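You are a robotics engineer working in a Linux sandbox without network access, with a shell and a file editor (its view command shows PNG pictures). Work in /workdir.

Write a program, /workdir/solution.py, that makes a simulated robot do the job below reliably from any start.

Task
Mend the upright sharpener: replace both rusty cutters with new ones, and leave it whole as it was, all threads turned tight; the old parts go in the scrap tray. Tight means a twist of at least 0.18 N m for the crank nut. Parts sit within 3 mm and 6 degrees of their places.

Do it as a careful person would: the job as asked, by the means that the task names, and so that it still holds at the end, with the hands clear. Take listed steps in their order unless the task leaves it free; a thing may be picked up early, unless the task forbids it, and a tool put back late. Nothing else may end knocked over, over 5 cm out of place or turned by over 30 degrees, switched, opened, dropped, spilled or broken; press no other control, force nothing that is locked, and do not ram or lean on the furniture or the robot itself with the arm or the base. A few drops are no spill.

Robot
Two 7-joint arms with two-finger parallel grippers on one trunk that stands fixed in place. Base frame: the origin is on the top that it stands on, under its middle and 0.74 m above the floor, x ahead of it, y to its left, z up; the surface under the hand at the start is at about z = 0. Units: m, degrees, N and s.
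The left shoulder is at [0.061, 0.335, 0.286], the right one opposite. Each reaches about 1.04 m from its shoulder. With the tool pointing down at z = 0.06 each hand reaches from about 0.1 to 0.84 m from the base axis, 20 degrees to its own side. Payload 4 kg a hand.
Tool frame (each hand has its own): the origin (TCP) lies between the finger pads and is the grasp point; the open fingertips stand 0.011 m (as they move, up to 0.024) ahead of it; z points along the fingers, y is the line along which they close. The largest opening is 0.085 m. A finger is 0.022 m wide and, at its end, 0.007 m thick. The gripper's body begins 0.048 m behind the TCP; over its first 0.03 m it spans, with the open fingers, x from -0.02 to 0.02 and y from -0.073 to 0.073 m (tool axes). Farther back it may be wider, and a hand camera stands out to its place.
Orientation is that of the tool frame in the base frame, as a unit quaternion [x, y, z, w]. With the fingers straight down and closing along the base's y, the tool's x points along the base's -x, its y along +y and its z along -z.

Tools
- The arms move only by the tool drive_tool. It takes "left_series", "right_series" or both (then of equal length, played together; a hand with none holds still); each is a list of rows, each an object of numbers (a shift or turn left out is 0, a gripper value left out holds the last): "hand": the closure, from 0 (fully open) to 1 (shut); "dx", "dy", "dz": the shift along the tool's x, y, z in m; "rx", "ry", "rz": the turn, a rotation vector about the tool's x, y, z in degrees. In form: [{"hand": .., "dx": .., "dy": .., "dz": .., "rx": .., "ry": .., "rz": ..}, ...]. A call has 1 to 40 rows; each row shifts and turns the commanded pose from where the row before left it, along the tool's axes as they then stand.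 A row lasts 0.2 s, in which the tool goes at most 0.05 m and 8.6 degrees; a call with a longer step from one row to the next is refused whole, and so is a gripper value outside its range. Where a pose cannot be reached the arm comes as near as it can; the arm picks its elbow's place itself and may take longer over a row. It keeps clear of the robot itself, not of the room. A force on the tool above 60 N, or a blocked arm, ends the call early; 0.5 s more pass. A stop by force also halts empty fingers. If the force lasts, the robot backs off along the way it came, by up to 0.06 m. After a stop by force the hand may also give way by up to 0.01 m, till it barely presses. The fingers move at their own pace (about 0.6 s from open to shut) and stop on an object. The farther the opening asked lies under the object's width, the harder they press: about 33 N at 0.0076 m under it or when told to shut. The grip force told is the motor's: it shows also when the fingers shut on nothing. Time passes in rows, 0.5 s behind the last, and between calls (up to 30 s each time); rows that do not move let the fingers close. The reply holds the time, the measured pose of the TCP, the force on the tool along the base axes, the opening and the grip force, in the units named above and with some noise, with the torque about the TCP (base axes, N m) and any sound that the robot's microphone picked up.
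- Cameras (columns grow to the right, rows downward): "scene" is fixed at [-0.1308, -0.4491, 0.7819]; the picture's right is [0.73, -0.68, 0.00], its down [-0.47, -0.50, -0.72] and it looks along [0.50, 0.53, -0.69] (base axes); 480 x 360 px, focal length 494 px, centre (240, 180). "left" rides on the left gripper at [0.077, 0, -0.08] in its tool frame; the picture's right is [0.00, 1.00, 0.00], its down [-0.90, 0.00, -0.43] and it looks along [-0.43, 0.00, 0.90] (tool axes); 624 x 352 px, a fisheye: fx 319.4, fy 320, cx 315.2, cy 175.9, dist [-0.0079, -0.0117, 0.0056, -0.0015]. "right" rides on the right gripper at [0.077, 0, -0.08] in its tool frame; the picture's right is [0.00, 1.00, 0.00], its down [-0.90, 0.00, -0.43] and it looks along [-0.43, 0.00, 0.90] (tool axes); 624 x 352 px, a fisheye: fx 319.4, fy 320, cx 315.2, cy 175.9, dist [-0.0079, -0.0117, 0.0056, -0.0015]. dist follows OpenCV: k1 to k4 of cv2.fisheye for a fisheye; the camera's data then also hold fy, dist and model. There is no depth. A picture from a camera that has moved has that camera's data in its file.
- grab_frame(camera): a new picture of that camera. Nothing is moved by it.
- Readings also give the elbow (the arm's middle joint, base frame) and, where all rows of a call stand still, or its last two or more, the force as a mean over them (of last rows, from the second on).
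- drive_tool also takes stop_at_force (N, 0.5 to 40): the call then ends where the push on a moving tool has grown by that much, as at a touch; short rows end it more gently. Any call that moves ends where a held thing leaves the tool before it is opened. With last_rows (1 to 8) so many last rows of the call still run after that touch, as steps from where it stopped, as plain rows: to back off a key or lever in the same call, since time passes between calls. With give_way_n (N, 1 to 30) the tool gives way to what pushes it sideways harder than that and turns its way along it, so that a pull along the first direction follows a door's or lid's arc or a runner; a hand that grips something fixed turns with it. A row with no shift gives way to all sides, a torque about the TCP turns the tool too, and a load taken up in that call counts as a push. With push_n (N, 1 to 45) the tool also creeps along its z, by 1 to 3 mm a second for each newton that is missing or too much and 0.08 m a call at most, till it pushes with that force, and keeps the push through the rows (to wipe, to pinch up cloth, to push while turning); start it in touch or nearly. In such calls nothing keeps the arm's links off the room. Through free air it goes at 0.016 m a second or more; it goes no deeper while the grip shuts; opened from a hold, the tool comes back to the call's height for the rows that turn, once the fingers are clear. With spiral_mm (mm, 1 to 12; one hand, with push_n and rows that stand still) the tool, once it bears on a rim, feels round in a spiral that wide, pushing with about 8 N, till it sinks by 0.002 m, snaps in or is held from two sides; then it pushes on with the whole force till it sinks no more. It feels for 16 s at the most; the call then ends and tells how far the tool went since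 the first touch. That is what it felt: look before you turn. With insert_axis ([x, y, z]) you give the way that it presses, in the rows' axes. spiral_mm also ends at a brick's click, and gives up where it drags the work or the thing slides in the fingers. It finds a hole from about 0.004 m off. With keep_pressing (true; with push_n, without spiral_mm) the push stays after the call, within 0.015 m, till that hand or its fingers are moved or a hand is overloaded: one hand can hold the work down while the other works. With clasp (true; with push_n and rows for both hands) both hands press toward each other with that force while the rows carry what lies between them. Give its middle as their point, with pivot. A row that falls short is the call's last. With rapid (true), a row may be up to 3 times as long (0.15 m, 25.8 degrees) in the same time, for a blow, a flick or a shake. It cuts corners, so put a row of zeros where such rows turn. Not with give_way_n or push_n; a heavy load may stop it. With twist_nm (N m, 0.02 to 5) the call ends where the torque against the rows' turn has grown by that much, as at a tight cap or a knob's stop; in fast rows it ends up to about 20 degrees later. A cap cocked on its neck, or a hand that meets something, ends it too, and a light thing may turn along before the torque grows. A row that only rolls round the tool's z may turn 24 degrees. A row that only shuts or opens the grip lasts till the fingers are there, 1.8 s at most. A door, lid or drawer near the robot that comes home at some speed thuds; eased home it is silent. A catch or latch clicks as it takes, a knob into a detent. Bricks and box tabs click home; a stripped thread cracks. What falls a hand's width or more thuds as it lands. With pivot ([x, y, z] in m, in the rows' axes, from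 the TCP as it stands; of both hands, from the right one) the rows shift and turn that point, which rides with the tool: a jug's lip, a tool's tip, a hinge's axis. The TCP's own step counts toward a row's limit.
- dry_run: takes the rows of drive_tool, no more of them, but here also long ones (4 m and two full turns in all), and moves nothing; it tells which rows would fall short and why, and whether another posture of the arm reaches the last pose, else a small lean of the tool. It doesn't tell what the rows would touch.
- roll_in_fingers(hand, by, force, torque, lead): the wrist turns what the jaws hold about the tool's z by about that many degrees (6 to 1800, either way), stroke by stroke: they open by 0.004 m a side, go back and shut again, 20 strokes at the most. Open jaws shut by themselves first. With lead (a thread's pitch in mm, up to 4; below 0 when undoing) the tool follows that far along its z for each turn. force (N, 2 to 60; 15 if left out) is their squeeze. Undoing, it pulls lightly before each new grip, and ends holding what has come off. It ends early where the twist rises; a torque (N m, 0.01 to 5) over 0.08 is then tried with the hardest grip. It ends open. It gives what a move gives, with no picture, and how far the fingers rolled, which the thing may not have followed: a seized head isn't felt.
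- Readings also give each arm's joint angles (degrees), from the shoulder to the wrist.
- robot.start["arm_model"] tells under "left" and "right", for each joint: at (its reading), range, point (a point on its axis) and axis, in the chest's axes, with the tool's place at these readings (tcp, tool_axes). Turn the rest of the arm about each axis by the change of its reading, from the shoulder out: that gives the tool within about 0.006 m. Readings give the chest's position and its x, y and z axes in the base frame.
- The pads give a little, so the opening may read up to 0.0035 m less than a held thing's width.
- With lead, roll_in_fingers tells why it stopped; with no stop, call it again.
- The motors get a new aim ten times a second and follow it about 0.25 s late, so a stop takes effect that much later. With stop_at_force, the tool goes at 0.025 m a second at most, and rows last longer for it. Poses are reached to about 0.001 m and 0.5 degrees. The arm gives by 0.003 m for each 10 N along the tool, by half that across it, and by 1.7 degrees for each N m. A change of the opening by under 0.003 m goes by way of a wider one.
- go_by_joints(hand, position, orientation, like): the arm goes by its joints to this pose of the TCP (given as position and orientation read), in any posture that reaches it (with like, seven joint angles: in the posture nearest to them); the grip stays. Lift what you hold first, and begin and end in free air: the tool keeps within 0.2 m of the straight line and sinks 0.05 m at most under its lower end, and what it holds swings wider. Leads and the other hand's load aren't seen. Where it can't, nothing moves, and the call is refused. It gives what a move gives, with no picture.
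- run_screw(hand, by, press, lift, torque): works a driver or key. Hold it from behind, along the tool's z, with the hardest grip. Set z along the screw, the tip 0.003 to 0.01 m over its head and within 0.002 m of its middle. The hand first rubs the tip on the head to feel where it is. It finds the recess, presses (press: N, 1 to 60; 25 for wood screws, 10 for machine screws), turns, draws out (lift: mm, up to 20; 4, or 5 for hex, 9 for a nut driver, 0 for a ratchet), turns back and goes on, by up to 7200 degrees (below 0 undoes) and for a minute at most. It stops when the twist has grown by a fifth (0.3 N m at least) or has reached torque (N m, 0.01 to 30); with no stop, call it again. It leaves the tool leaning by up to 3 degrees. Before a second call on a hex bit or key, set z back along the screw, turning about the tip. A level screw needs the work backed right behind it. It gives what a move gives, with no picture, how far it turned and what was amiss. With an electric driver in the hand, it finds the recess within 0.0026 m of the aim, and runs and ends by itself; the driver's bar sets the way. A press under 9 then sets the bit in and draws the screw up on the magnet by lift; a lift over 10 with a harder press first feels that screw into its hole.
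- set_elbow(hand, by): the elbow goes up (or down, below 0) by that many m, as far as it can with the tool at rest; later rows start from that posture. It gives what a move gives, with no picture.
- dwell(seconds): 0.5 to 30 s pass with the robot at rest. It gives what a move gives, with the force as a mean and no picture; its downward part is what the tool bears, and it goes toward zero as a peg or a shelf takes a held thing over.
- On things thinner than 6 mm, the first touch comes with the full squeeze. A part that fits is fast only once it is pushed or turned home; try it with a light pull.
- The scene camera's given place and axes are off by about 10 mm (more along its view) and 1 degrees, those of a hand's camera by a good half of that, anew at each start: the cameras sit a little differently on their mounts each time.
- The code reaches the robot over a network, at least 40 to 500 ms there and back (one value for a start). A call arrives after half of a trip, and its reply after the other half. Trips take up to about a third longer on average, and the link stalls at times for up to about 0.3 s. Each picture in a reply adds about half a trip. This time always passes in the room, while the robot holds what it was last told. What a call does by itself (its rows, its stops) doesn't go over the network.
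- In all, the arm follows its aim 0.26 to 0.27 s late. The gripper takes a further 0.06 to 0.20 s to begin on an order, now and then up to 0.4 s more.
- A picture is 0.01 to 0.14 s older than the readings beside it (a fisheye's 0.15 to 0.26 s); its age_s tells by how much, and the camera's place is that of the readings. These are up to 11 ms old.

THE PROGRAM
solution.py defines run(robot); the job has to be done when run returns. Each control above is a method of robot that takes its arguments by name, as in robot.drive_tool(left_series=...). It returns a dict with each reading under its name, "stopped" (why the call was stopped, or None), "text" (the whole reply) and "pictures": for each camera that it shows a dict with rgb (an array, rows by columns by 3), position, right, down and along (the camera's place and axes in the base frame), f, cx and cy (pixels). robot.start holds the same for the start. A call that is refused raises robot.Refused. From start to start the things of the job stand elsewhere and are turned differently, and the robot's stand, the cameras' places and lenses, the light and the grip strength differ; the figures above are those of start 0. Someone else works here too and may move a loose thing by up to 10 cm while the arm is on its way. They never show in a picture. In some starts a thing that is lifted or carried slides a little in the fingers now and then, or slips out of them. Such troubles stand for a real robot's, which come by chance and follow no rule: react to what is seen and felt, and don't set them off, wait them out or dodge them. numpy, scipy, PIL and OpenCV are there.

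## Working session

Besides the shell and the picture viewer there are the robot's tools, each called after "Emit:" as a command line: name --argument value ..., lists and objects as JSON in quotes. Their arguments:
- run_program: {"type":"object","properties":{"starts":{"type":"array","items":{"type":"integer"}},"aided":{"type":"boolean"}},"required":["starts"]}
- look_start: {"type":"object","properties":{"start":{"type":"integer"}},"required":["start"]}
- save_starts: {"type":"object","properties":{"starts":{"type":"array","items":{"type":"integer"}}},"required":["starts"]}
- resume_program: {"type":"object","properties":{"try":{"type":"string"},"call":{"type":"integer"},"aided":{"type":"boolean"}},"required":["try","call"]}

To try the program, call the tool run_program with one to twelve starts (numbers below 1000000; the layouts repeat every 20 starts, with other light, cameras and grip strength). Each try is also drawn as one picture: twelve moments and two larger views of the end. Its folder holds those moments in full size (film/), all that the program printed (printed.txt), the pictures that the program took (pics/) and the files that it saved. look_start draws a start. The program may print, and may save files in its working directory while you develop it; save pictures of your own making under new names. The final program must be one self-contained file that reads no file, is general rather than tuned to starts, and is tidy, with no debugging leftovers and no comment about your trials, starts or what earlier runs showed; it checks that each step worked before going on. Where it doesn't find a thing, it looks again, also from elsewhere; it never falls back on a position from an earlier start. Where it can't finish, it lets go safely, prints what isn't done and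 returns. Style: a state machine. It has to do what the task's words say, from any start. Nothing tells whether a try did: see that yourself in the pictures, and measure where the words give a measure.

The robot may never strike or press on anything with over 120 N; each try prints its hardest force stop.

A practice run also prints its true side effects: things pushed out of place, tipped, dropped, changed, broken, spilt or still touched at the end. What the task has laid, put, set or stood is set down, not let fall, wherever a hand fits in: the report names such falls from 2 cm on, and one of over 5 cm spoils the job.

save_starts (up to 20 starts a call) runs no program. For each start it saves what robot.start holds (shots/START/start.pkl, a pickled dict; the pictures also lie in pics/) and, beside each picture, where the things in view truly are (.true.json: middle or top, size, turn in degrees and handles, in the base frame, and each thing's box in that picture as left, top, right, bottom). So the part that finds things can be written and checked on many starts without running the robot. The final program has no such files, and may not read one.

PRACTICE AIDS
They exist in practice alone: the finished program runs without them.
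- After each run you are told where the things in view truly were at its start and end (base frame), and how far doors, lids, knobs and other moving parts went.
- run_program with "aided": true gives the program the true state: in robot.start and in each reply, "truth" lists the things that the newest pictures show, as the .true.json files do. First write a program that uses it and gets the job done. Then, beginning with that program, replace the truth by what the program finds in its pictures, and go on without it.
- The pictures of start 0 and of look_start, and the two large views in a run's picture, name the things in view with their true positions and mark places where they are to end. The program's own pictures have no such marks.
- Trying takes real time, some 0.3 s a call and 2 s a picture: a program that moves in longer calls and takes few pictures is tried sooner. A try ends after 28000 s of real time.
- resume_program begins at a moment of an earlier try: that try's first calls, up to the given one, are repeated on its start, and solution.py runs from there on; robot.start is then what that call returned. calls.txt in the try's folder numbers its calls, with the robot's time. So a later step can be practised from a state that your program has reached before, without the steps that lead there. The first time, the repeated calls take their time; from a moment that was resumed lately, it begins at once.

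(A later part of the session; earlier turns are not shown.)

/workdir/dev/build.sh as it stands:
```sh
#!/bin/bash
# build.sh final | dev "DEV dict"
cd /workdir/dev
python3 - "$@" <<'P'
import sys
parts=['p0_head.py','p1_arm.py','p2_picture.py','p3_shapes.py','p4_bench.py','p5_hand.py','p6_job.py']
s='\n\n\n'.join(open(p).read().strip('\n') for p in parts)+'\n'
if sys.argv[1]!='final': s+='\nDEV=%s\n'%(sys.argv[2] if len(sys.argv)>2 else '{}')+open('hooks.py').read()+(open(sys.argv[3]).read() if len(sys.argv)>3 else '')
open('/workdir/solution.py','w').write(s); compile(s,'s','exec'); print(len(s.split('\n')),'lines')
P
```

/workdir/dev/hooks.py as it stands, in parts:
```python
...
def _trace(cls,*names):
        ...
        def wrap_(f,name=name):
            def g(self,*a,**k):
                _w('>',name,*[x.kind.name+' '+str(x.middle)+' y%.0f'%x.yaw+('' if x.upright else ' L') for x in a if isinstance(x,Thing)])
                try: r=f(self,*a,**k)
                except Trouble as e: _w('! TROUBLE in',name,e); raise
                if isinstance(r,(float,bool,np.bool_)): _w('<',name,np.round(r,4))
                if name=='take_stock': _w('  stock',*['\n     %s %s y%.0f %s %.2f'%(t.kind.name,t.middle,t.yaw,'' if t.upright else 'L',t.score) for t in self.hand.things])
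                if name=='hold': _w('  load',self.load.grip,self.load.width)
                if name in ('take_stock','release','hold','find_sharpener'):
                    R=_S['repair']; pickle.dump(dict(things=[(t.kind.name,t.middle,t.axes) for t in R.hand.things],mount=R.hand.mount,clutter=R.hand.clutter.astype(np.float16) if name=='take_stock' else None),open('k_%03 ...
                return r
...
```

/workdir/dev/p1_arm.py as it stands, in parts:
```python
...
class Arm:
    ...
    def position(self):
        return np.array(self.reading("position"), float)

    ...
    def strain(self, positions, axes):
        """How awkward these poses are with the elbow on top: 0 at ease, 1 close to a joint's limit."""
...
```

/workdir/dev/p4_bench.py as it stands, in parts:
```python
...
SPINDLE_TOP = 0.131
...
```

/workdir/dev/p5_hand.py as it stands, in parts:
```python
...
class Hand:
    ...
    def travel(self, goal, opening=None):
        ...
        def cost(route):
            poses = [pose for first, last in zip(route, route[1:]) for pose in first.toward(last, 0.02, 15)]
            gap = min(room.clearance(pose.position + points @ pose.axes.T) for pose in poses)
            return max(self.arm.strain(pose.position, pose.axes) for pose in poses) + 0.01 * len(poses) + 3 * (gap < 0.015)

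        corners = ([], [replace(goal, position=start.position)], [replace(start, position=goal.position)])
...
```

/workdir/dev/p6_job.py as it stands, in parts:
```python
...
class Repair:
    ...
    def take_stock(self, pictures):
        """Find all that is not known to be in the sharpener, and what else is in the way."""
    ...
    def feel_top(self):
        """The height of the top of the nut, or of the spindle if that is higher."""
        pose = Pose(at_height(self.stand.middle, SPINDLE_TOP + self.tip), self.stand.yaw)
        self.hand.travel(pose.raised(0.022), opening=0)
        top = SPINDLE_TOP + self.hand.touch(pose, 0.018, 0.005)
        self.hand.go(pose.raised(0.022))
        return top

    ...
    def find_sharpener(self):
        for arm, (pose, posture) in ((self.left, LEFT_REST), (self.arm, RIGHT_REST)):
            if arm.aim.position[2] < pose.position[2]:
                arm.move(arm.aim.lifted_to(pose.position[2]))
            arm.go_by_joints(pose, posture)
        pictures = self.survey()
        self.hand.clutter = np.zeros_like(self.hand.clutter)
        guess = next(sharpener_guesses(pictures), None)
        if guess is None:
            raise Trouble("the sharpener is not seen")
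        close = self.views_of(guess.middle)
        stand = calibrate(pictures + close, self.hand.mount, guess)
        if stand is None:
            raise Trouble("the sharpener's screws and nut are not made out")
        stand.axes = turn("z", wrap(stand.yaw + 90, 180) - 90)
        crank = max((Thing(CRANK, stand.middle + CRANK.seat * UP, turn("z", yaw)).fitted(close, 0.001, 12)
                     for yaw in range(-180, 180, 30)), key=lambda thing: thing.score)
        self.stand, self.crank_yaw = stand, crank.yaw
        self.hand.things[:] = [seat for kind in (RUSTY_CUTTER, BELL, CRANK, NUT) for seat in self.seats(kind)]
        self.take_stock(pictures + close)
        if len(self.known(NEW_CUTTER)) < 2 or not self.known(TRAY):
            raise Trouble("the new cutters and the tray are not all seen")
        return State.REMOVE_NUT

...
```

Emit:
run_program --starts '[0,1,12]' --aided true

```text
start 0: the program ran to its end; ended at 175 s after 75 calls; force stops 0; side effects: us nut is still touched; picture: runs/017_start0/film.png
truly, at the start (base frame, m): new cutter middle [0.25, 0.054, 0.021], turned -86.0 degrees; new cutter middle [0.227, -0.038, 0.021], turned 19.0 degrees; bell housing middle [0.33, -0.02, 0.068], turned -90.0 degrees; crank middle [0.33, -0.047, 0.118], turned -90.0 degrees; crank nut middle [0.33, -0.02, 0.123], turned -90.0 degrees; scrap tray top [0.304, -0.144, 0.004], turned -10.0 degrees; scrap tray middle [0.304, -0.144, 0.015], turned -10.0 degrees; cutter board middle [0.27, 0.15, 0.012], turned -90.0 degrees; leaflet middle [0.591, 0.002, 0.133], turned -92.0 degrees; eraser plug middle [0.347, 0.323, 0.019], turned -90.0 degrees; eraser plug middle [0.389, 0.323, 0.019], turned -90.0 degrees; eraser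 plug middle [0.305, 0.323, 0.019], turned -90.0 degrees; eraser plug middle [0.263, 0.323, 0.019], turned -90.0 degrees; eraser plug middle [0.221, 0.323, 0.019], turned -90.0 degrees; ferrule middle [0.347, 0.367, 0.017], turned -90.0 degrees; tip board middle [0.305, 0.345, 0.006], turned -90.0 degrees
truly, at the end (base frame, m): new cutter middle [0.25, 0.054, 0.021], turned -86.0 degrees; new cutter middle [0.227, -0.038, 0.021], turned 19.0 degrees; bell housing middle [0.33, -0.02, 0.068], turned -90.0 degrees; crank middle [0.33, -0.048, 0.117], turned -90.0 degrees; crank nut middle [0.33, -0.02, 0.131], turned 79.0 degrees; scrap tray top [0.304, -0.144, 0.004], turned -10.0 degrees; scrap tray middle [0.304, -0.144, 0.015], turned -10.0 degrees; cutter board middle [0.27, 0.15, 0.012], turned -90.0 degrees; leaflet middle [0.591, 0.002, 0.133], turned -92.0 degrees; leaflet middle [0.589, 0.57, 0.133], turned -90.0 degrees; jumbo pencil middle [0.389, 0.79, 0.077], turned -40.0 degrees; jumbo pencil middle [0.347, 0.79, 0.077], turned -90.0 degrees; jumbo pencil middle [0.305, 0.79, 0.077], turned 10.0 degrees; eraser plug middle [0.347, 0.323, 0.019], turned -90.0 degrees; eraser plug middle [0.305, 0.323, 0.019], turned -90.0 degrees; jumbo pencil middle [0.263, 0.79, 0.077], turned -15.0 degrees
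nc(a, 'round', decimals=decimals, out=out)
    return _wrapit(obj, method, *args, **kwds)
    result = getattr(arr, method)(*args, **kwds)
numpy._core._exceptions._UFuncOutputCastingError: Cannot cast ufunc 'multiply' output from dtype('float64') to dtype('bool') with casting rule 'same_kind'

clock 175 real 230 calls 75 troubles 0

start 1: the program ran to its end; ended at 149 s after 77 calls; force stops 0; side effects: us nut is still touched; picture: runs/017_start1/film.png
truly, at the start (base frame, m): new cutter middle [0.352, -0.139, 0.021], turned 73.0 degrees; new cutter middle [0.345, 0.172, 0.009], turned 86.0 degrees; bell housing middle [0.33, -0.02, 0.068], turned -90.0 degrees; crank middle [0.33, -0.047, 0.118], turned -90.0 degrees; crank nut middle [0.33, -0.02, 0.123], turned -90.0 degrees; scrap tray top [0.27, -0.265, 0.004], turned -90.0 degrees; leaflet middle [0.555, -0.055, 0.133], turned -95.0 degrees; scrap tray middle [0.27, -0.265, 0.015], turned -90.0 degrees; cutter board middle [0.393, 0.173, 0.012], turned -80.0 degrees; eraser plug middle [0.347, 0.323, 0.019], turned -90.0 degrees; eraser plug middle [0.389, 0.323, 0.019], turned -90.0 degrees; eraser plug middle [0.305, 0.323, 0.019], turned -90.0 degrees; eraser plug middle [0.263, 0.323, 0.019], turned -90.0 degrees; eraser plug middle [0.221, 0.323, 0.019], turned -90.0 degrees; tip board middle [0.305, 0.345, 0.006], turned -90.0 degrees; ferrule middle [0.347, 0.367, 0.017], turned -90.0 degrees
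truly, at the end (base frame, m): new cutter middle [0.352, -0.139, 0.021], turned 73.0 degrees; new cutter middle [0.345, 0.172, 0.009], turned 86.0 degrees; bell housing middle [0.33, -0.02, 0.068], turned -90.0 degrees; crank middle [0.33, -0.048, 0.117], turned -90.0 degrees; crank nut middle [0.33, -0.02, 0.131], turned 79.0 degrees; scrap tray top [0.27, -0.265, 0.004], turned -90.0 degrees; leaflet middle [0.555, -0.055, 0.133], turned -95.0 degrees; cutter board middle [0.393, 0.173, 0.012], turned -80.0 degrees; scrap tray middle [0.27, -0.265, 0.015], turned -90.0 degrees; leaflet middle [0.589, 0.57, 0.133], turned -90.0 degrees; jumbo pencil middle [0.389, 0.79, 0.077], turned -40.0 degrees; jumbo pencil middle [0.347, 0.79, 0.077], turned -90.0 degrees; jumbo pencil middle [0.305, 0.79, 0.077], turned 10.0 degrees; eraser plug middle [0.347, 0.323, 0.019], turned -90.0 degrees; eraser plug middle [0.305, 0.323, 0.019], turned -90.0 degrees; jumbo pencil middle [0.263, 0.79, 0.077], turned -15.0 degrees
nc(a, 'round', decimals=decimals, out=out)
    return _wrapit(obj, method, *args, **kwds)
    result = getattr(arr, method)(*args, **kwds)
numpy._core._exceptions._UFuncOutputCastingError: Cannot cast ufunc 'multiply' output from dtype('float64') to dtype('bool') with casting rule 'same_kind'

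clock 149 real 206 calls 77 troubles 0

start 12: the program ran to its end; ended at 150 s after 77 calls; force stops 0; side effects: us nut is still touched; picture: runs/017_start12/film.png
truly, at the start (base frame, m): new cutter middle [0.325, 0.099, 0.021], turned 21.0 degrees; new cutter middle [0.332, 0.145, 0.021], turned -29.0 degrees; bell housing middle [0.33, 0.03, 0.068], turned -90.0 degrees; crank middle [0.33, 0.003, 0.118], turned -90.0 degrees; crank nut middle [0.33, 0.03, 0.123], turned -90.0 degrees; scrap tray top [0.27, -0.215, 0.004], turned -90.0 degrees; leaflet middle [0.498, 0.06, 0.133], turned -92.0 degrees; scrap tray middle [0.27, -0.215, 0.015], turned -90.0 degrees; cutter board middle [0.27, 0.2, 0.012], turned -90.0 degrees
truly, at the end (base frame, m): new cutter middle [0.325, 0.099, 0.021], turned 21.0 degrees; new cutter middle [0.332, 0.145, 0.021], turned -29.0 degrees; bell housing middle [0.33, 0.03, 0.068], turned -90.0 degrees; crank middle [0.33, 0.002, 0.116], turned -90.0 degrees; crank nut middle [0.33, 0.03, 0.131], turned 84.0 degrees; scrap tray top [0.27, -0.215, 0.004], turned -90.0 degrees; leaflet middle [0.498, 0.06, 0.133], turned -92.0 degrees; cutter board middle [0.27, 0.2, 0.012], turned -90.0 degrees; scrap tray middle [0.27, -0.215, 0.015], turned -90.0 degrees; leaflet middle [0.589, 0.62, 0.133], turned -90.0 degrees; eraser plug middle [0.347, 0.373, 0.019], turned -90.0 degrees; eraser plug middle [0.305, 0.373, 0.019], turned -90.0 degrees; ferrule middle [0.389, 0.417, 0.017], turned -90.0 degrees; eraser plug middle [0.389, 0.373, 0.019], turned -90.0 degrees; eraser plug middle [0.263, 0.373, 0.019], turned -90.0 degrees; ferrule middle [0.347, 0.417, 0.017], turned -90.0 degrees
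nc(a, 'round', decimals=decimals, out=out)
    return _wrapit(obj, method, *args, **kwds)
    result = getattr(arr, method)(*args, **kwds)
numpy._core._exceptions._UFuncOutputCastingError: Cannot cast ufunc 'multiply' output from dtype('float64') to dtype('bool') with casting rule 'same_kind'

clock 150 real 214 calls 77 troubles 0
```

```bash
cd /workdir/dev; sed -i "s/_w('<',name,np.round(r,4))/_w('<',name,round(float(r),4))/" hooks.py; ./build.sh dev "dict(save=1,)"; grep -v picture ../runs/017_start12/log.txt | cut -c1-230 | head -90
```

```text
1482 lines
> find_sharpener
  #1 [4] go_by_joints 0r {'hand': 'left'} [0.3427, -0.1555, 0.3995] y0.0 p0.0 F [0.0, -0.5, -1.0] Tz 0.01 w 0.0854 J [14, 3, -19, 86, 1, 90, 147]  
  #2 [7] go_by_joints 0r {'hand': 'right'} [0.4398, -0.3204, 0.3501] y-84.8 p0.3 F [0.3, -0.1, 0.1] Tz 0.01 w 0.0854 J [0, 9, -1, 88, 0, 82, 94]  
> survey
  #3 [9]  6r  [0.4206, -0.3796, 0.2792] y-50.4 p-0.1 F [0.3, -0.1, 0.3] Tz 0.02 w 0.0001 J [-9, 10, -2, 101, 1, 69, 137]  
  #4 [10]  1r  [0.4207, -0.3794, 0.2795] y-50.6 p-0.2 F [-0.7, 0.1, -0.2] Tz 0.03 w 0.0001 J [-9, 10, -2, 101, 1, 69, 137]  
  #6 [14]  16r  [0.4196, -0.2996, 0.2811] y-170.2 p0.1 F [0.7, -0.2, -0.2] Tz 0.01 w 0.0001 J [10, 9, 6, 102, -1, 69, 6]  
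  #7 [15]  1r  [0.4197, -0.2997, 0.2812] y-170.1 p0.1 F [-0.4, -0.3, 0.6] Tz -0.03 w 0.0001 J [10, 9, 6, 102, -1, 69, 6]  
  #9 [17]  7r  [0.3803, -0.0811, 0.2598] y-179.8 p-0.1 F [0.4, 0.3, 0.3] Tz -0.01 w 0.0001 J [34, 16, -5, 96, 1, 68, -39]  
  #10 [18]  1r  [0.3805, -0.0815, 0.2601] y-179.8 p-0.1 F [-0.2, -0.4, 0.0] Tz 0.01 w 0.0001 J [34, 16, -5, 96, 1, 68, -39]  
  #12 [20]  8r  [0.3604, 0.1602, 0.2578] y-179.8 p-0.1 F [-0.5, 0.4, 0.2] Tz -0.03 w 0.0001 J [55, 39, -6, 59, 4, 82, -61]  
  #13 [21]  1r  [0.3606, 0.1598, 0.2579] y-179.8 p-0.1 F [-0.1, 0.1, 0.5] Tz 0.02 w 0.0001 J [55, 39, -6, 59, 4, 82, -61]  
  #15 [23]  6r  [0.2696, 0.1889, 0.2578] y-140.0 p-0.1 F [-0.3, -0.2, -0.3] Tz 0.0 w 0.0001 J [60, 38, -16, 63, 10, 80, -34]  
  #16 [24]  1r  [0.27, 0.1888, 0.2577] y-140.1 p-0.1 F [0.2, 0.1, -1.1] Tz -0.02 w 0.0001 J [60, 38, -16, 63, 10, 80, -34]  
  #18 [26]  2r  [0.2696, 0.1905, 0.3191] y-140.1 p0.0 F [0.5, 1.2, 0.0] Tz 0.04 w 0.0001 J [61, 37, -16, 53, 9, 91, -34]  
  #19 [30]  20r  [0.2795, 0.1198, 0.2485] y-0.1 p14.9 F [-1.0, -0.9, -0.2] Tz -0.02 w 0.0001 J [32, 44, -51, 70, 18, 84, 102]  
  #20 [31]  1r  [0.2795, 0.1197, 0.2487] y-0.1 p14.8 F [-0.4, -0.5, -0.7] Tz -0.03 w 0.0001 J [32, 43, -51, 70, 18, 84, 102]  
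  #22 [32]  2r  [0.28, 0.1189, 0.3093] y-0.1 p14.8 F [-0.3, -0.1, -0.1] Tz 0.0 w 0.0001 J [33, 41, -52, 62, 16, 93, 103]  
  #23 [34]  7r  [0.3188, -0.0698, 0.2506] y-9.9 p14.9 F [0.0, 0.0, -0.7] Tz 0.01 w 0.0001 J [-1, 29, -56, 95, 11, 75, 114]  
  #24 [35]  1r  [0.3188, -0.0698, 0.2511] y-9.9 p14.8 F [0.4, 0.0, -0.3] Tz 0.03 w 0.0001 J [-1, 28, -56, 96, 11, 75, 114]  
  #26 [36]  2r  [0.3201, -0.0689, 0.3102] y-9.9 p14.6 F [-0.5, 0.1, 0.1] Tz 0.01 w 0.0001 J [-2, 25, -58, 88, 8, 85, 115]  
  #27 [39]  9r  [0.3407, -0.2803, 0.2397] y-60.1 p20.0 F [-0.1, 0.7, 0.4] Tz -0.04 w 0.0001 J [-44, 14, -44, 112, -8, 68, 124]  
  #28 [40]  1r  [0.3404, -0.2799, 0.2402] y-60.0 p19.9 F [0.3, -0.7, -0.7] Tz 0.0 w 0.0001 J [-44, 14, -44, 112, -8, 68, 124]  
> views_of
  #30 [42]  2r  [0.3418, -0.2819, 0.2998] y-60.0 p19.8 F [-0.5, 0.2, -0.8] Tz -0.01 w 0.0001 J [-46, 9, -44, 104, -11, 80, 125]  
  #31 [45]  10r  [0.3291, 0.0289, 0.1731] y-16.6 p0.2 F [0.0, -0.8, 1.2] Tz 0.0 w 0.0457 J [23, 35, -47, 96, 28, 61, 85]  
  #32 [46]  1r  [0.3292, 0.0281, 0.1728] y-16.6 p0.2 F [-0.4, 0.7, -0.7] Tz -0.02 w 0.0457 J [23, 35, -47, 97, 28, 61, 85]  
  #34 [49]  11r  [0.3299, 0.0303, 0.1744] y-96.6 p-0.1 F [0.0, 0.8, -0.7] Tz 0.01 w 0.0457 J [36, 30, -26, 97, 15, 57, 17]  
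  #35 [49]  1r  [0.3299, 0.0303, 0.1742] y-96.5 p-0.1 F [-0.2, 0.7, -0.6] Tz -0.01 w 0.0457 J [36, 30, -26, 97, 15, 57, 17]  
  #37 [53]  11r  [0.3311, 0.0301, 0.1749] y-176.4 p0.1 F [0.2, 0.1, 0.5] Tz -0.03 w 0.0457 J [49, 27, -5, 97, 3, 56, -52]  
  #38 [53]  1r  [0.3311, 0.03, 0.1748] y-176.3 p0.1 F [0.5, -0.6, -0.4] Tz -0.01 w 0.0457 J [49, 27, -5, 97, 3, 56, -52]  
  #40 [57]  11r  [0.3292, 0.0302, 0.1746] y-256.4 p0.1 F [-0.3, 0.0, -0.5] Tz -0.02 w 0.0457 J [63, 27, 15, 98, -8, 56, -122]  
  #41 [57]  1r  [0.3294, 0.0301, 0.1746] y-256.4 p0.1 F [0.6, 0.3, -0.1] Tz -0.02 w 0.0457 J [63, 27, 15, 98, -8, 56, -122]  
  #43 [59]  2r  [0.3303, 0.0303, 0.2361] y-256.4 p0.0 F [0.9, 0.0, -0.9] Tz 0.01 w 0.0457 J [64, 23, 15, 92, -6, 66, -123]  
  #44 [63]  18r  [0.2955, -0.0116, 0.1721] y-130.1 p14.7 F [-0.1, -0.1, -0.5] Tz -0.02 w 0.0457 J [47, 14, -8, 122, 6, 30, -10]  
  #45 [64]  1r  [0.2955, -0.0117, 0.1723] y-130.2 p14.7 F [-0.1, -0.4, 0.3] Tz 0.02 w 0.0457 J [47, 14, -8, 122, 7, 30, -10]  
> take_stock
  stock 
     sharpener [0.3289 0.0298 0.    ] y-90  1.00 
     rusty cutter [0.3289 0.0123 0.061 ] y-90  1.00 
     rusty cutter [0.329  0.0473 0.061 ] y-90  1.00 
     bell housing [0.3289 0.0298 0.068 ] y-90  1.00 
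     crank [0.3289 0.0298 0.109 ] y-89  1.00 
     crank nut [0.3289 0.0298 0.1235] y-90  1.00 
     scrap tray [ 0.2697 -0.2158  0.014 ] y90  0.69 
     cutter board [0.2689 0.2005 0.006 ] y90  0.56 
     new cutter [0.3315 0.145  0.021 ] y0  0.57 
     new cutter [0.3244 0.0989 0.021 ] y0  0.54
> remove_nut
> unscrew crank nut [0.3289 0.0298 0.1235] y-90
> feel_top
  #47 [75]  7r  [0.3289, 0.0302, 0.1756] y-90.0 p0.2 F [0.9, -0.3, -0.4] Tz -0.03 w 0.0001 J [40, 28, -18, 97, 10, 56, 28]  
> touch
  #48 [76]  1r {'stop_at_force': 5.0} [0.329, 0.0301, 0.1724] y-90.1 p0.2 F [0.4, 0.6, -0.2] Tz 0.01 w 0.0001 J [40, 28, -18, 97, 10, 56, 27]  
  #49 [78]  12r {'stop_at_force': 3.0} [0.3294, 0.0297, 0.1569] y-90.2 p-0.2 F [0.5, -0.8, 0.6] Tz 0.0 w 0.0001 J [41, 30, -18, 98, 11, 54, 27] stopped in row 10 (right hand): the force on the tool changed by as much as was asked;
< touch 0.0019
  #50 [79]  1r  [0.3287, 0.0304, 0.1777] y-90.0 p0.2 F [0.3, 0.3, 0.0] Tz 0.0 w 0.0001 J [40, 28, -19, 97, 10, 57, 27]  
< feel_top 0.1329
> round_the_nut
  #51 [84]  23r  [0.3289, 0.0297, 0.1713] y-261.2 p0.1 F [0.0, -0.5, -0.4] Tz 0.0 w 0.0459 J [69, 28, 23, 98, -13, 56, -122]  
  #52 [86]  1r {'stop_at_force': 6.0} [0.3282, 0.0294, 0.1446] y-261.2 p0.1 F [0.5, -0.1, 0.3] Tz 0.02 w 0.0459 J [68, 30, 22, 101, -14, 52, -121]  
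  #53 [88]  1r  [0.33, 0.0296, 0.1452] y-261.2 p0.0 F [3.4, -1.0, -0.1] Tz 0.04 w 0.0315 J [69, 30, 23, 101, -14, 52, -121]  
  #54 [92]  14r  [0.3296, 0.0298, 0.1463] y8.8 p-0.5 F [2.4, 0.2, 0.5] Tz -0.02 w 0.0309 J [12, 54, -77, 99, 56, 74, 87]  
  #55 [93]  1r  [0.3285, 0.0296, 0.1453] y8.9 p0.1 F [-0.6, -0.1, 0.0] Tz 0.05 w 0.0465 J [12, 55, -77, 98, 55, 74, 87]  
  #56 [97]  14r  [0.3282, 0.0304, 0.1454] y-261.2 p0.2 F [0.1, 0.1, 0.2] Tz 0.03 w 0.0465 J [98, 52, 80, 102, -53, 75, -86]  
  #57 [98]  1r {'stop_at_force': 6.0} [0.3288, 0.0298, 0.1444] y-261.1 p0.2 F [-0.6, 1.3, -0.2] Tz -0.01 w 0.0465 J [97, 52, 79, 102, -53, 74, -86]  
  #58 [100]  1r  [0.3301, 0.0302, 0.1444] y-261.1 p0.2 F [2.8, 2.3, 0.2] Tz 0.03 w 0.0308 J [97, 52, 79, 101, -53, 74, -86]  
  #59 [104]  14r  [0.3299, 0.0298, 0.1457] y8.8 p-0.4 F [2.4, -0.1, -1.2] Tz 0.01 w 0.0308 J [12, 56, -78, 99, 57, 76, 86]  
  #60 [105]  1r  [0.3291, 0.0298, 0.1456] y8.8 p0.1 F [0.5, -0.2, -0.5] Tz 0.02 w 0.0462 J [12, 56, -78, 98, 57, 76, 86]  
  #61 [109]  14r  [0.3298, 0.0313, 0.1461] y-261.2 p0.1 F [0.2, 0.5, 0.0] Tz -0.01 w 0.0462 J [98, 52, 81, 101, -54, 76, -85]  
  #62 [110]  1r  [0.3299, 0.031, 0.1457] y-261.2 p0.1 F [2.3, 0.8, 0.3] Tz -0.02 w 0.031 J [98, 52, 81, 101, -54, 76, -85]  
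  #63 [115]  14r  [0.331, 0.0302, 0.1469] y8.7 p-0.5 F [0.9, -2.7, -4.2] Tz 0.01 w 0.031 J [13, 54, -76, 98, 55, 74, 88]  
  #64 [116]  1r  [0.331, 0.0303, 0.1469] y8.8 p-0.3 F [0.7, 0.2, 1.1] Tz 0.0 w 0.0462 J [12, 54, -76, 98, 55, 74, 88]  
  #65 [120]  14r  [0.3293, 0.0303, 0.1477] y-261.2 p0.2 F [-0.5, -0.2, -1.1] Tz -0.02 w 0.0462 J [98, 52, 80, 101, -53, 75, -86]  
  #66 [122]  1r  [0.3301, 0.0303, 0.1475] y-261.3 p0.0 F [0.1, 0.0, 0.3] Tz -0.05 w 0.0306 J [97, 52, 80, 101, -53, 75, -86]  
  #67 [126]  14r  [0.3301, 0.0299, 0.1487] y8.8 p-0.0 F [-0.4, -0.5, -1.5] Tz 0.04 w 0.0306 J [12, 54, -76, 98, 55, 74, 88]  
  #68 [127]  1r  [0.3302, 0.03, 0.1487] y8.7 p-0.0 F [-0.7, -0.5, 0.1] Tz -0.02 w 0.0464 J [12, 54, -76, 98, 54, 74, 88]  
  #69 [132]  14r  [0.3294, 0.0297, 0.1481] y-261.6 p-0.0 F [-0.1, 0.9, 0.1] Tz 0.02 w 0.0464 J [97, 50, 79, 101, -52, 74, -87]  
  #70 [133]  1r  [0.33, 0.0297, 0.1483] y-261.5 p-0.0 F [1.9, 1.0, 0.2] Tz 0.01 w 0.031 J [97, 50, 78, 101, -52, 74, -87]  
  #71 [137]  14r  [0.33, 0.0297, 0.1497] y8.8 p-0.0 F [0.0, 0.3, -3.7] Tz 0.07 w 0.031 J [12, 57, -81, 98, 58, 78, 85]  
  #72 [138]  1r  [0.3304, 0.0303, 0.1507] y8.7 p-0.0 F [-0.9, 1.0, -0.3] Tz -0.01 w 0.0463 J [12, 57, -81, 98, 58, 78, 85]  
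  #73 [142]  14r  [0.3296, 0.0302, 0.1511] y-261.2 p0.0 F [0.5, 0.1, 0.7] Tz 0.0 w 0.0463 J [98, 51, 80, 101, -53, 75, -86]  
  #74 [144]  1r  [0.3299, 0.0299, 0.1502] y-261.2 p0.0 F [2.5, 0.3, 0.2] Tz 0.02 w 0.0307 J [97, 51, 80, 101, -53, 75, -86]  
  #75 [148]  14r  [0.33, 0.0297, 0.1516] y8.9 p-0.2 F [2.2, -2.8, -0.7] Tz 0.01 w 0.0307 J [12, 54, -77, 98, 55, 75, 88]  
> nut_is_fast
  #76 [149]  2r  [0.3301, 0.0298, 0.1516] y8.8 p-0.1 F [1.5, -2.6, -8.3] Tz 0.05 w 0.0307 J [12, 54, -77, 98, 55, 75, 88]  
  #77 [150]  2r  [0.3301, 0.0298, 0.1516] y8.8 p-0.1 F [1.6, -2.8, -2.7] Tz 0.02 w 0.0307 J [12, 54, -77, 98, 55, 75, 88]  
Traceback (most recent call last):
```

```bash
cd /workdir/dev; grep -h -B1 '< touch' ../runs/017_start*/log.txt | cut -c1-130
python3 - <<'E'
s=open('p5_hand.py').read()
s=s.replace("""            return max(self.arm.strain(pose.position, pose.axes) for pose in poses) + 0.01 * len(poses) + 3 * (gap < 0.015)
""","""            strain = max(self.arm.strain(pose.position, pose.axes) for pose in poses)
            return max(strain, 0.5) + 0.01 * len(poses) + 5 * route[0].position[2] + 3 * (gap < 0.015)
""")
open('p5_hand.py','w').write(s)
s=open('p6_job.py').read()
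s=s.replace("""        self.take_stock(pictures + close)
        if len(""","""        self.take_stock(pictures + close)
        self.tip += self.feel_top() - SPINDLE_TOP
        if len(""")
open('p6_job.py','w').write(s)
E
./build.sh dev "dict(save=1,)"
```

```text
  #48 [97]  12r {'stop_at_force': 3.0} [0.3297, -0.02, 0.157] y-90.0 p-0.1 F [-0.1, -0.4, 0.1] Tz -0.01 w 0.0 J [29, 27, -28, 106,
< touch 0.002
--
  #49 [78]  12r {'stop_at_force': 3.0} [0.3304, -0.0203, 0.157] y-90.2 p0.2 F [-0.3, 0.3, 0.9] Tz -0.02 w 0.0002 J [27, 27, -30, 1
< touch 0.002
--
  #49 [78]  12r {'stop_at_force': 3.0} [0.3294, 0.0297, 0.1569] y-90.2 p-0.2 F [0.5, -0.8, 0.6] Tz 0.0 w 0.0001 J [41, 30, -18, 98
< touch 0.0019
1484 lines
```

Emit:
run_program --starts '[0,1,12]' --aided true

```text
start 0: the program ran to its end; ended at 754 s after 300 calls; force stops 0; side effects: none; picture: runs/018_start0/film.png
truly, at the start (base frame, m): new cutter middle [0.25, 0.054, 0.021], turned -86.0 degrees; new cutter middle [0.227, -0.038, 0.021], turned 19.0 degrees; bell housing middle [0.33, -0.02, 0.068], turned -90.0 degrees; crank middle [0.33, -0.047, 0.118], turned -90.0 degrees; crank nut middle [0.33, -0.02, 0.123], turned -90.0 degrees; scrap tray top [0.304, -0.144, 0.004], turned -10.0 degrees; scrap tray middle [0.304, -0.144, 0.015], turned -10.0 degrees; cutter board middle [0.27, 0.15, 0.012], turned -90.0 degrees; leaflet middle [0.591, 0.002, 0.133], turned -92.0 degrees; eraser plug middle [0.347, 0.323, 0.019], turned -90.0 degrees; eraser plug middle [0.389, 0.323, 0.019], turned -90.0 degrees; eraser plug middle [0.305, 0.323, 0.019], turned -90.0 degrees; eraser plug middle [0.263, 0.323, 0.019], turned -90.0 degrees; eraser plug middle [0.221, 0.323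, 0.019], turned -90.0 degrees; ferrule middle [0.347, 0.367, 0.017], turned -90.0 degrees; tip board middle [0.305, 0.345, 0.006], turned -90.0 degrees
truly, at the end (base frame, m): new cutter middle [0.33, -0.003, 0.061], turned -146.0 degrees; new cutter middle [0.33, -0.037, 0.061], turned -42.0 degrees; bell housing middle [0.33, -0.02, 0.068], turned -91.0 degrees; crank middle [0.329, -0.047, 0.118], turned -91.0 degrees; crank nut middle [0.33, -0.02, 0.123], turned 63.0 degrees; rusty cutter middle [0.305, -0.165, 0.025], turned -180.0 degrees; rusty cutter middle [0.353, -0.126, 0.025], turned -75.0 degrees; scrap tray top [0.304, -0.144, 0.004], turned -10.0 degrees; scrap tray middle [0.304, -0.144, 0.015], turned -10.0 degrees; leaflet middle [0.589, 0.57, 0.133], turned -90.0 degrees; leaflet middle [0.591, 0.002, 0.133], turned -92.0 degrees; cutter board middle [0.27, 0.15, 0.012], turned -90.0 degrees; jumbo pencil middle [0.389, 0.79, 0.077], turned -40.0 degrees; jumbo pencil middle [0.347, 0.79, 0.077], turned -90.0 degrees; jumbo pencil middle [0.305, 0.79, 0.077], turned 10.0 degrees; jumbo pencil middle [0.263, 0.79, 0.077], turned -15.0 degrees
The sharpener is mended.
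clock 753 real 1071 calls 300 troubles 0

start 1: the program ran to its end; ended at 700 s after 338 calls; force stops 0; side effects: none; picture: runs/018_start1/film.png
truly, at the start (base frame, m): new cutter middle [0.352, -0.139, 0.021], turned 73.0 degrees; new cutter middle [0.345, 0.172, 0.009], turned 86.0 degrees; bell housing middle [0.33, -0.02, 0.068], turned -90.0 degrees; crank middle [0.33, -0.047, 0.118], turned -90.0 degrees; crank nut middle [0.33, -0.02, 0.123], turned -90.0 degrees; scrap tray top [0.27, -0.265, 0.004], turned -90.0 degrees; leaflet middle [0.555, -0.055, 0.133], turned -95.0 degrees; scrap tray middle [0.27, -0.265, 0.015], turned -90.0 degrees; cutter board middle [0.393, 0.173, 0.012], turned -80.0 degrees; eraser plug middle [0.347, 0.323, 0.019], turned -90.0 degrees; eraser plug middle [0.389, 0.323, 0.019], turned -90.0 degrees; eraser plug middle [0.305, 0.323, 0.019], turned -90.0 degrees; eraser plug middle [0.263, 0.323, 0.019], turned -90.0 degrees; eraser plug middle [0.221, 0.323, 0.019], turned -90.0 degrees; tip board middle [0.305, 0.345, 0.006], turned -90.0 degrees; ferrule middle [0.347, 0.367, 0.017], turned -90.0 degrees
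truly, at the end (base frame, m): new cutter middle [0.33, -0.038, 0.061], turned 28.0 degrees; new cutter middle [0.33, -0.003, 0.061], turned 144.0 degrees; bell housing middle [0.33, -0.02, 0.068], turned -90.0 degrees; crank middle [0.331, -0.047, 0.117], turned -89.0 degrees; crank nut middle [0.33, -0.02, 0.123], turned 62.0 degrees; rusty cutter middle [0.295, -0.295, 0.025], turned -30.0 degrees; scrap tray top [0.27, -0.265, 0.004], turned -90.0 degrees; leaflet middle [0.555, -0.055, 0.133], turned -95.0 degrees; leaflet middle [0.589, 0.57, 0.133], turned -90.0 degrees; jumbo pencil middle [0.389, 0.79, 0.077], turned -40.0 degrees; jumbo pencil middle [0.347, 0.79, 0.077], turned -90.0 degrees; cutter board middle [0.394, 0.173, 0.012], turned -81.0 degrees; jumbo pencil middle [0.305, 0.79, 0.077], turned 10.0 degrees; jumbo pencil middle [0.263, 0.79, 0.077], turned -15.0 degrees; scrap tray middle [0.27, -0.265, 0.015], turned -90.0 degrees; jumbo pencil middle [0.221, 0.79, 0.077], turned -65.0 degrees
The sharpener is mended.
clock 700 real 1009 calls 338 troubles 0

start 12: the program ran to its end; ended at 732 s after 357 calls; force stops 0; side effects: none; picture: runs/018_start12/film.png
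truly, at the start (base frame, m): new cutter middle [0.325, 0.099, 0.021], turned 21.0 degrees; new cutter middle [0.332, 0.145, 0.021], turned -29.0 degrees; bell housing middle [0.33, 0.03, 0.068], turned -90.0 degrees; crank middle [0.33, 0.003, 0.118], turned -90.0 degrees; crank nut middle [0.33, 0.03, 0.123], turned -90.0 degrees; scrap tray top [0.27, -0.215, 0.004], turned -90.0 degrees; leaflet middle [0.498, 0.06, 0.133], turned -92.0 degrees; scrap tray middle [0.27, -0.215, 0.015], turned -90.0 degrees; cutter board middle [0.27, 0.2, 0.012], turned -90.0 degrees
truly, at the end (base frame, m): new cutter middle [0.33, 0.047, 0.061], turned -16.0 degrees; new cutter middle [0.33, 0.012, 0.061], turned -57.0 degrees; bell housing middle [0.33, 0.03, 0.068], turned -179.0 degrees; crank middle [0.331, 0.003, 0.117], turned -89.0 degrees; crank nut middle [0.33, 0.03, 0.123], turned -27.0 degrees; rusty cutter middle [0.292, -0.259, 0.025], turned 180.0 degrees; rusty cutter middle [0.296, -0.18, 0.025], turned -110.0 degrees; scrap tray top [0.27, -0.215, 0.004], turned -90.0 degrees; leaflet middle [0.498, 0.06, 0.133], turned -92.0 degrees; leaflet middle [0.589, 0.62, 0.133], turned -90.0 degrees; cutter board middle [0.27, 0.2, 0.012], turned -90.0 degrees; ferrule middle [0.389, 0.417, 0.017], turned -90.0 degrees; ferrule middle [0.347, 0.417, 0.017], turned -90.0 degrees; jumbo pencil middle [0.389, 0.84, 0.077], turned -40.0 degrees; jumbo pencil middle [0.347, 0.84, 0.077], turned -90.0 degrees; ferrule middle [0.305, 0.417, 0.017], turned -90.0 degrees
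Trouble while putting the rusty cutters in the scrap tray: there is no room for the rusty cutter
The sharpener is mended.
clock 732 real 1090 calls 357 troubles 1
```

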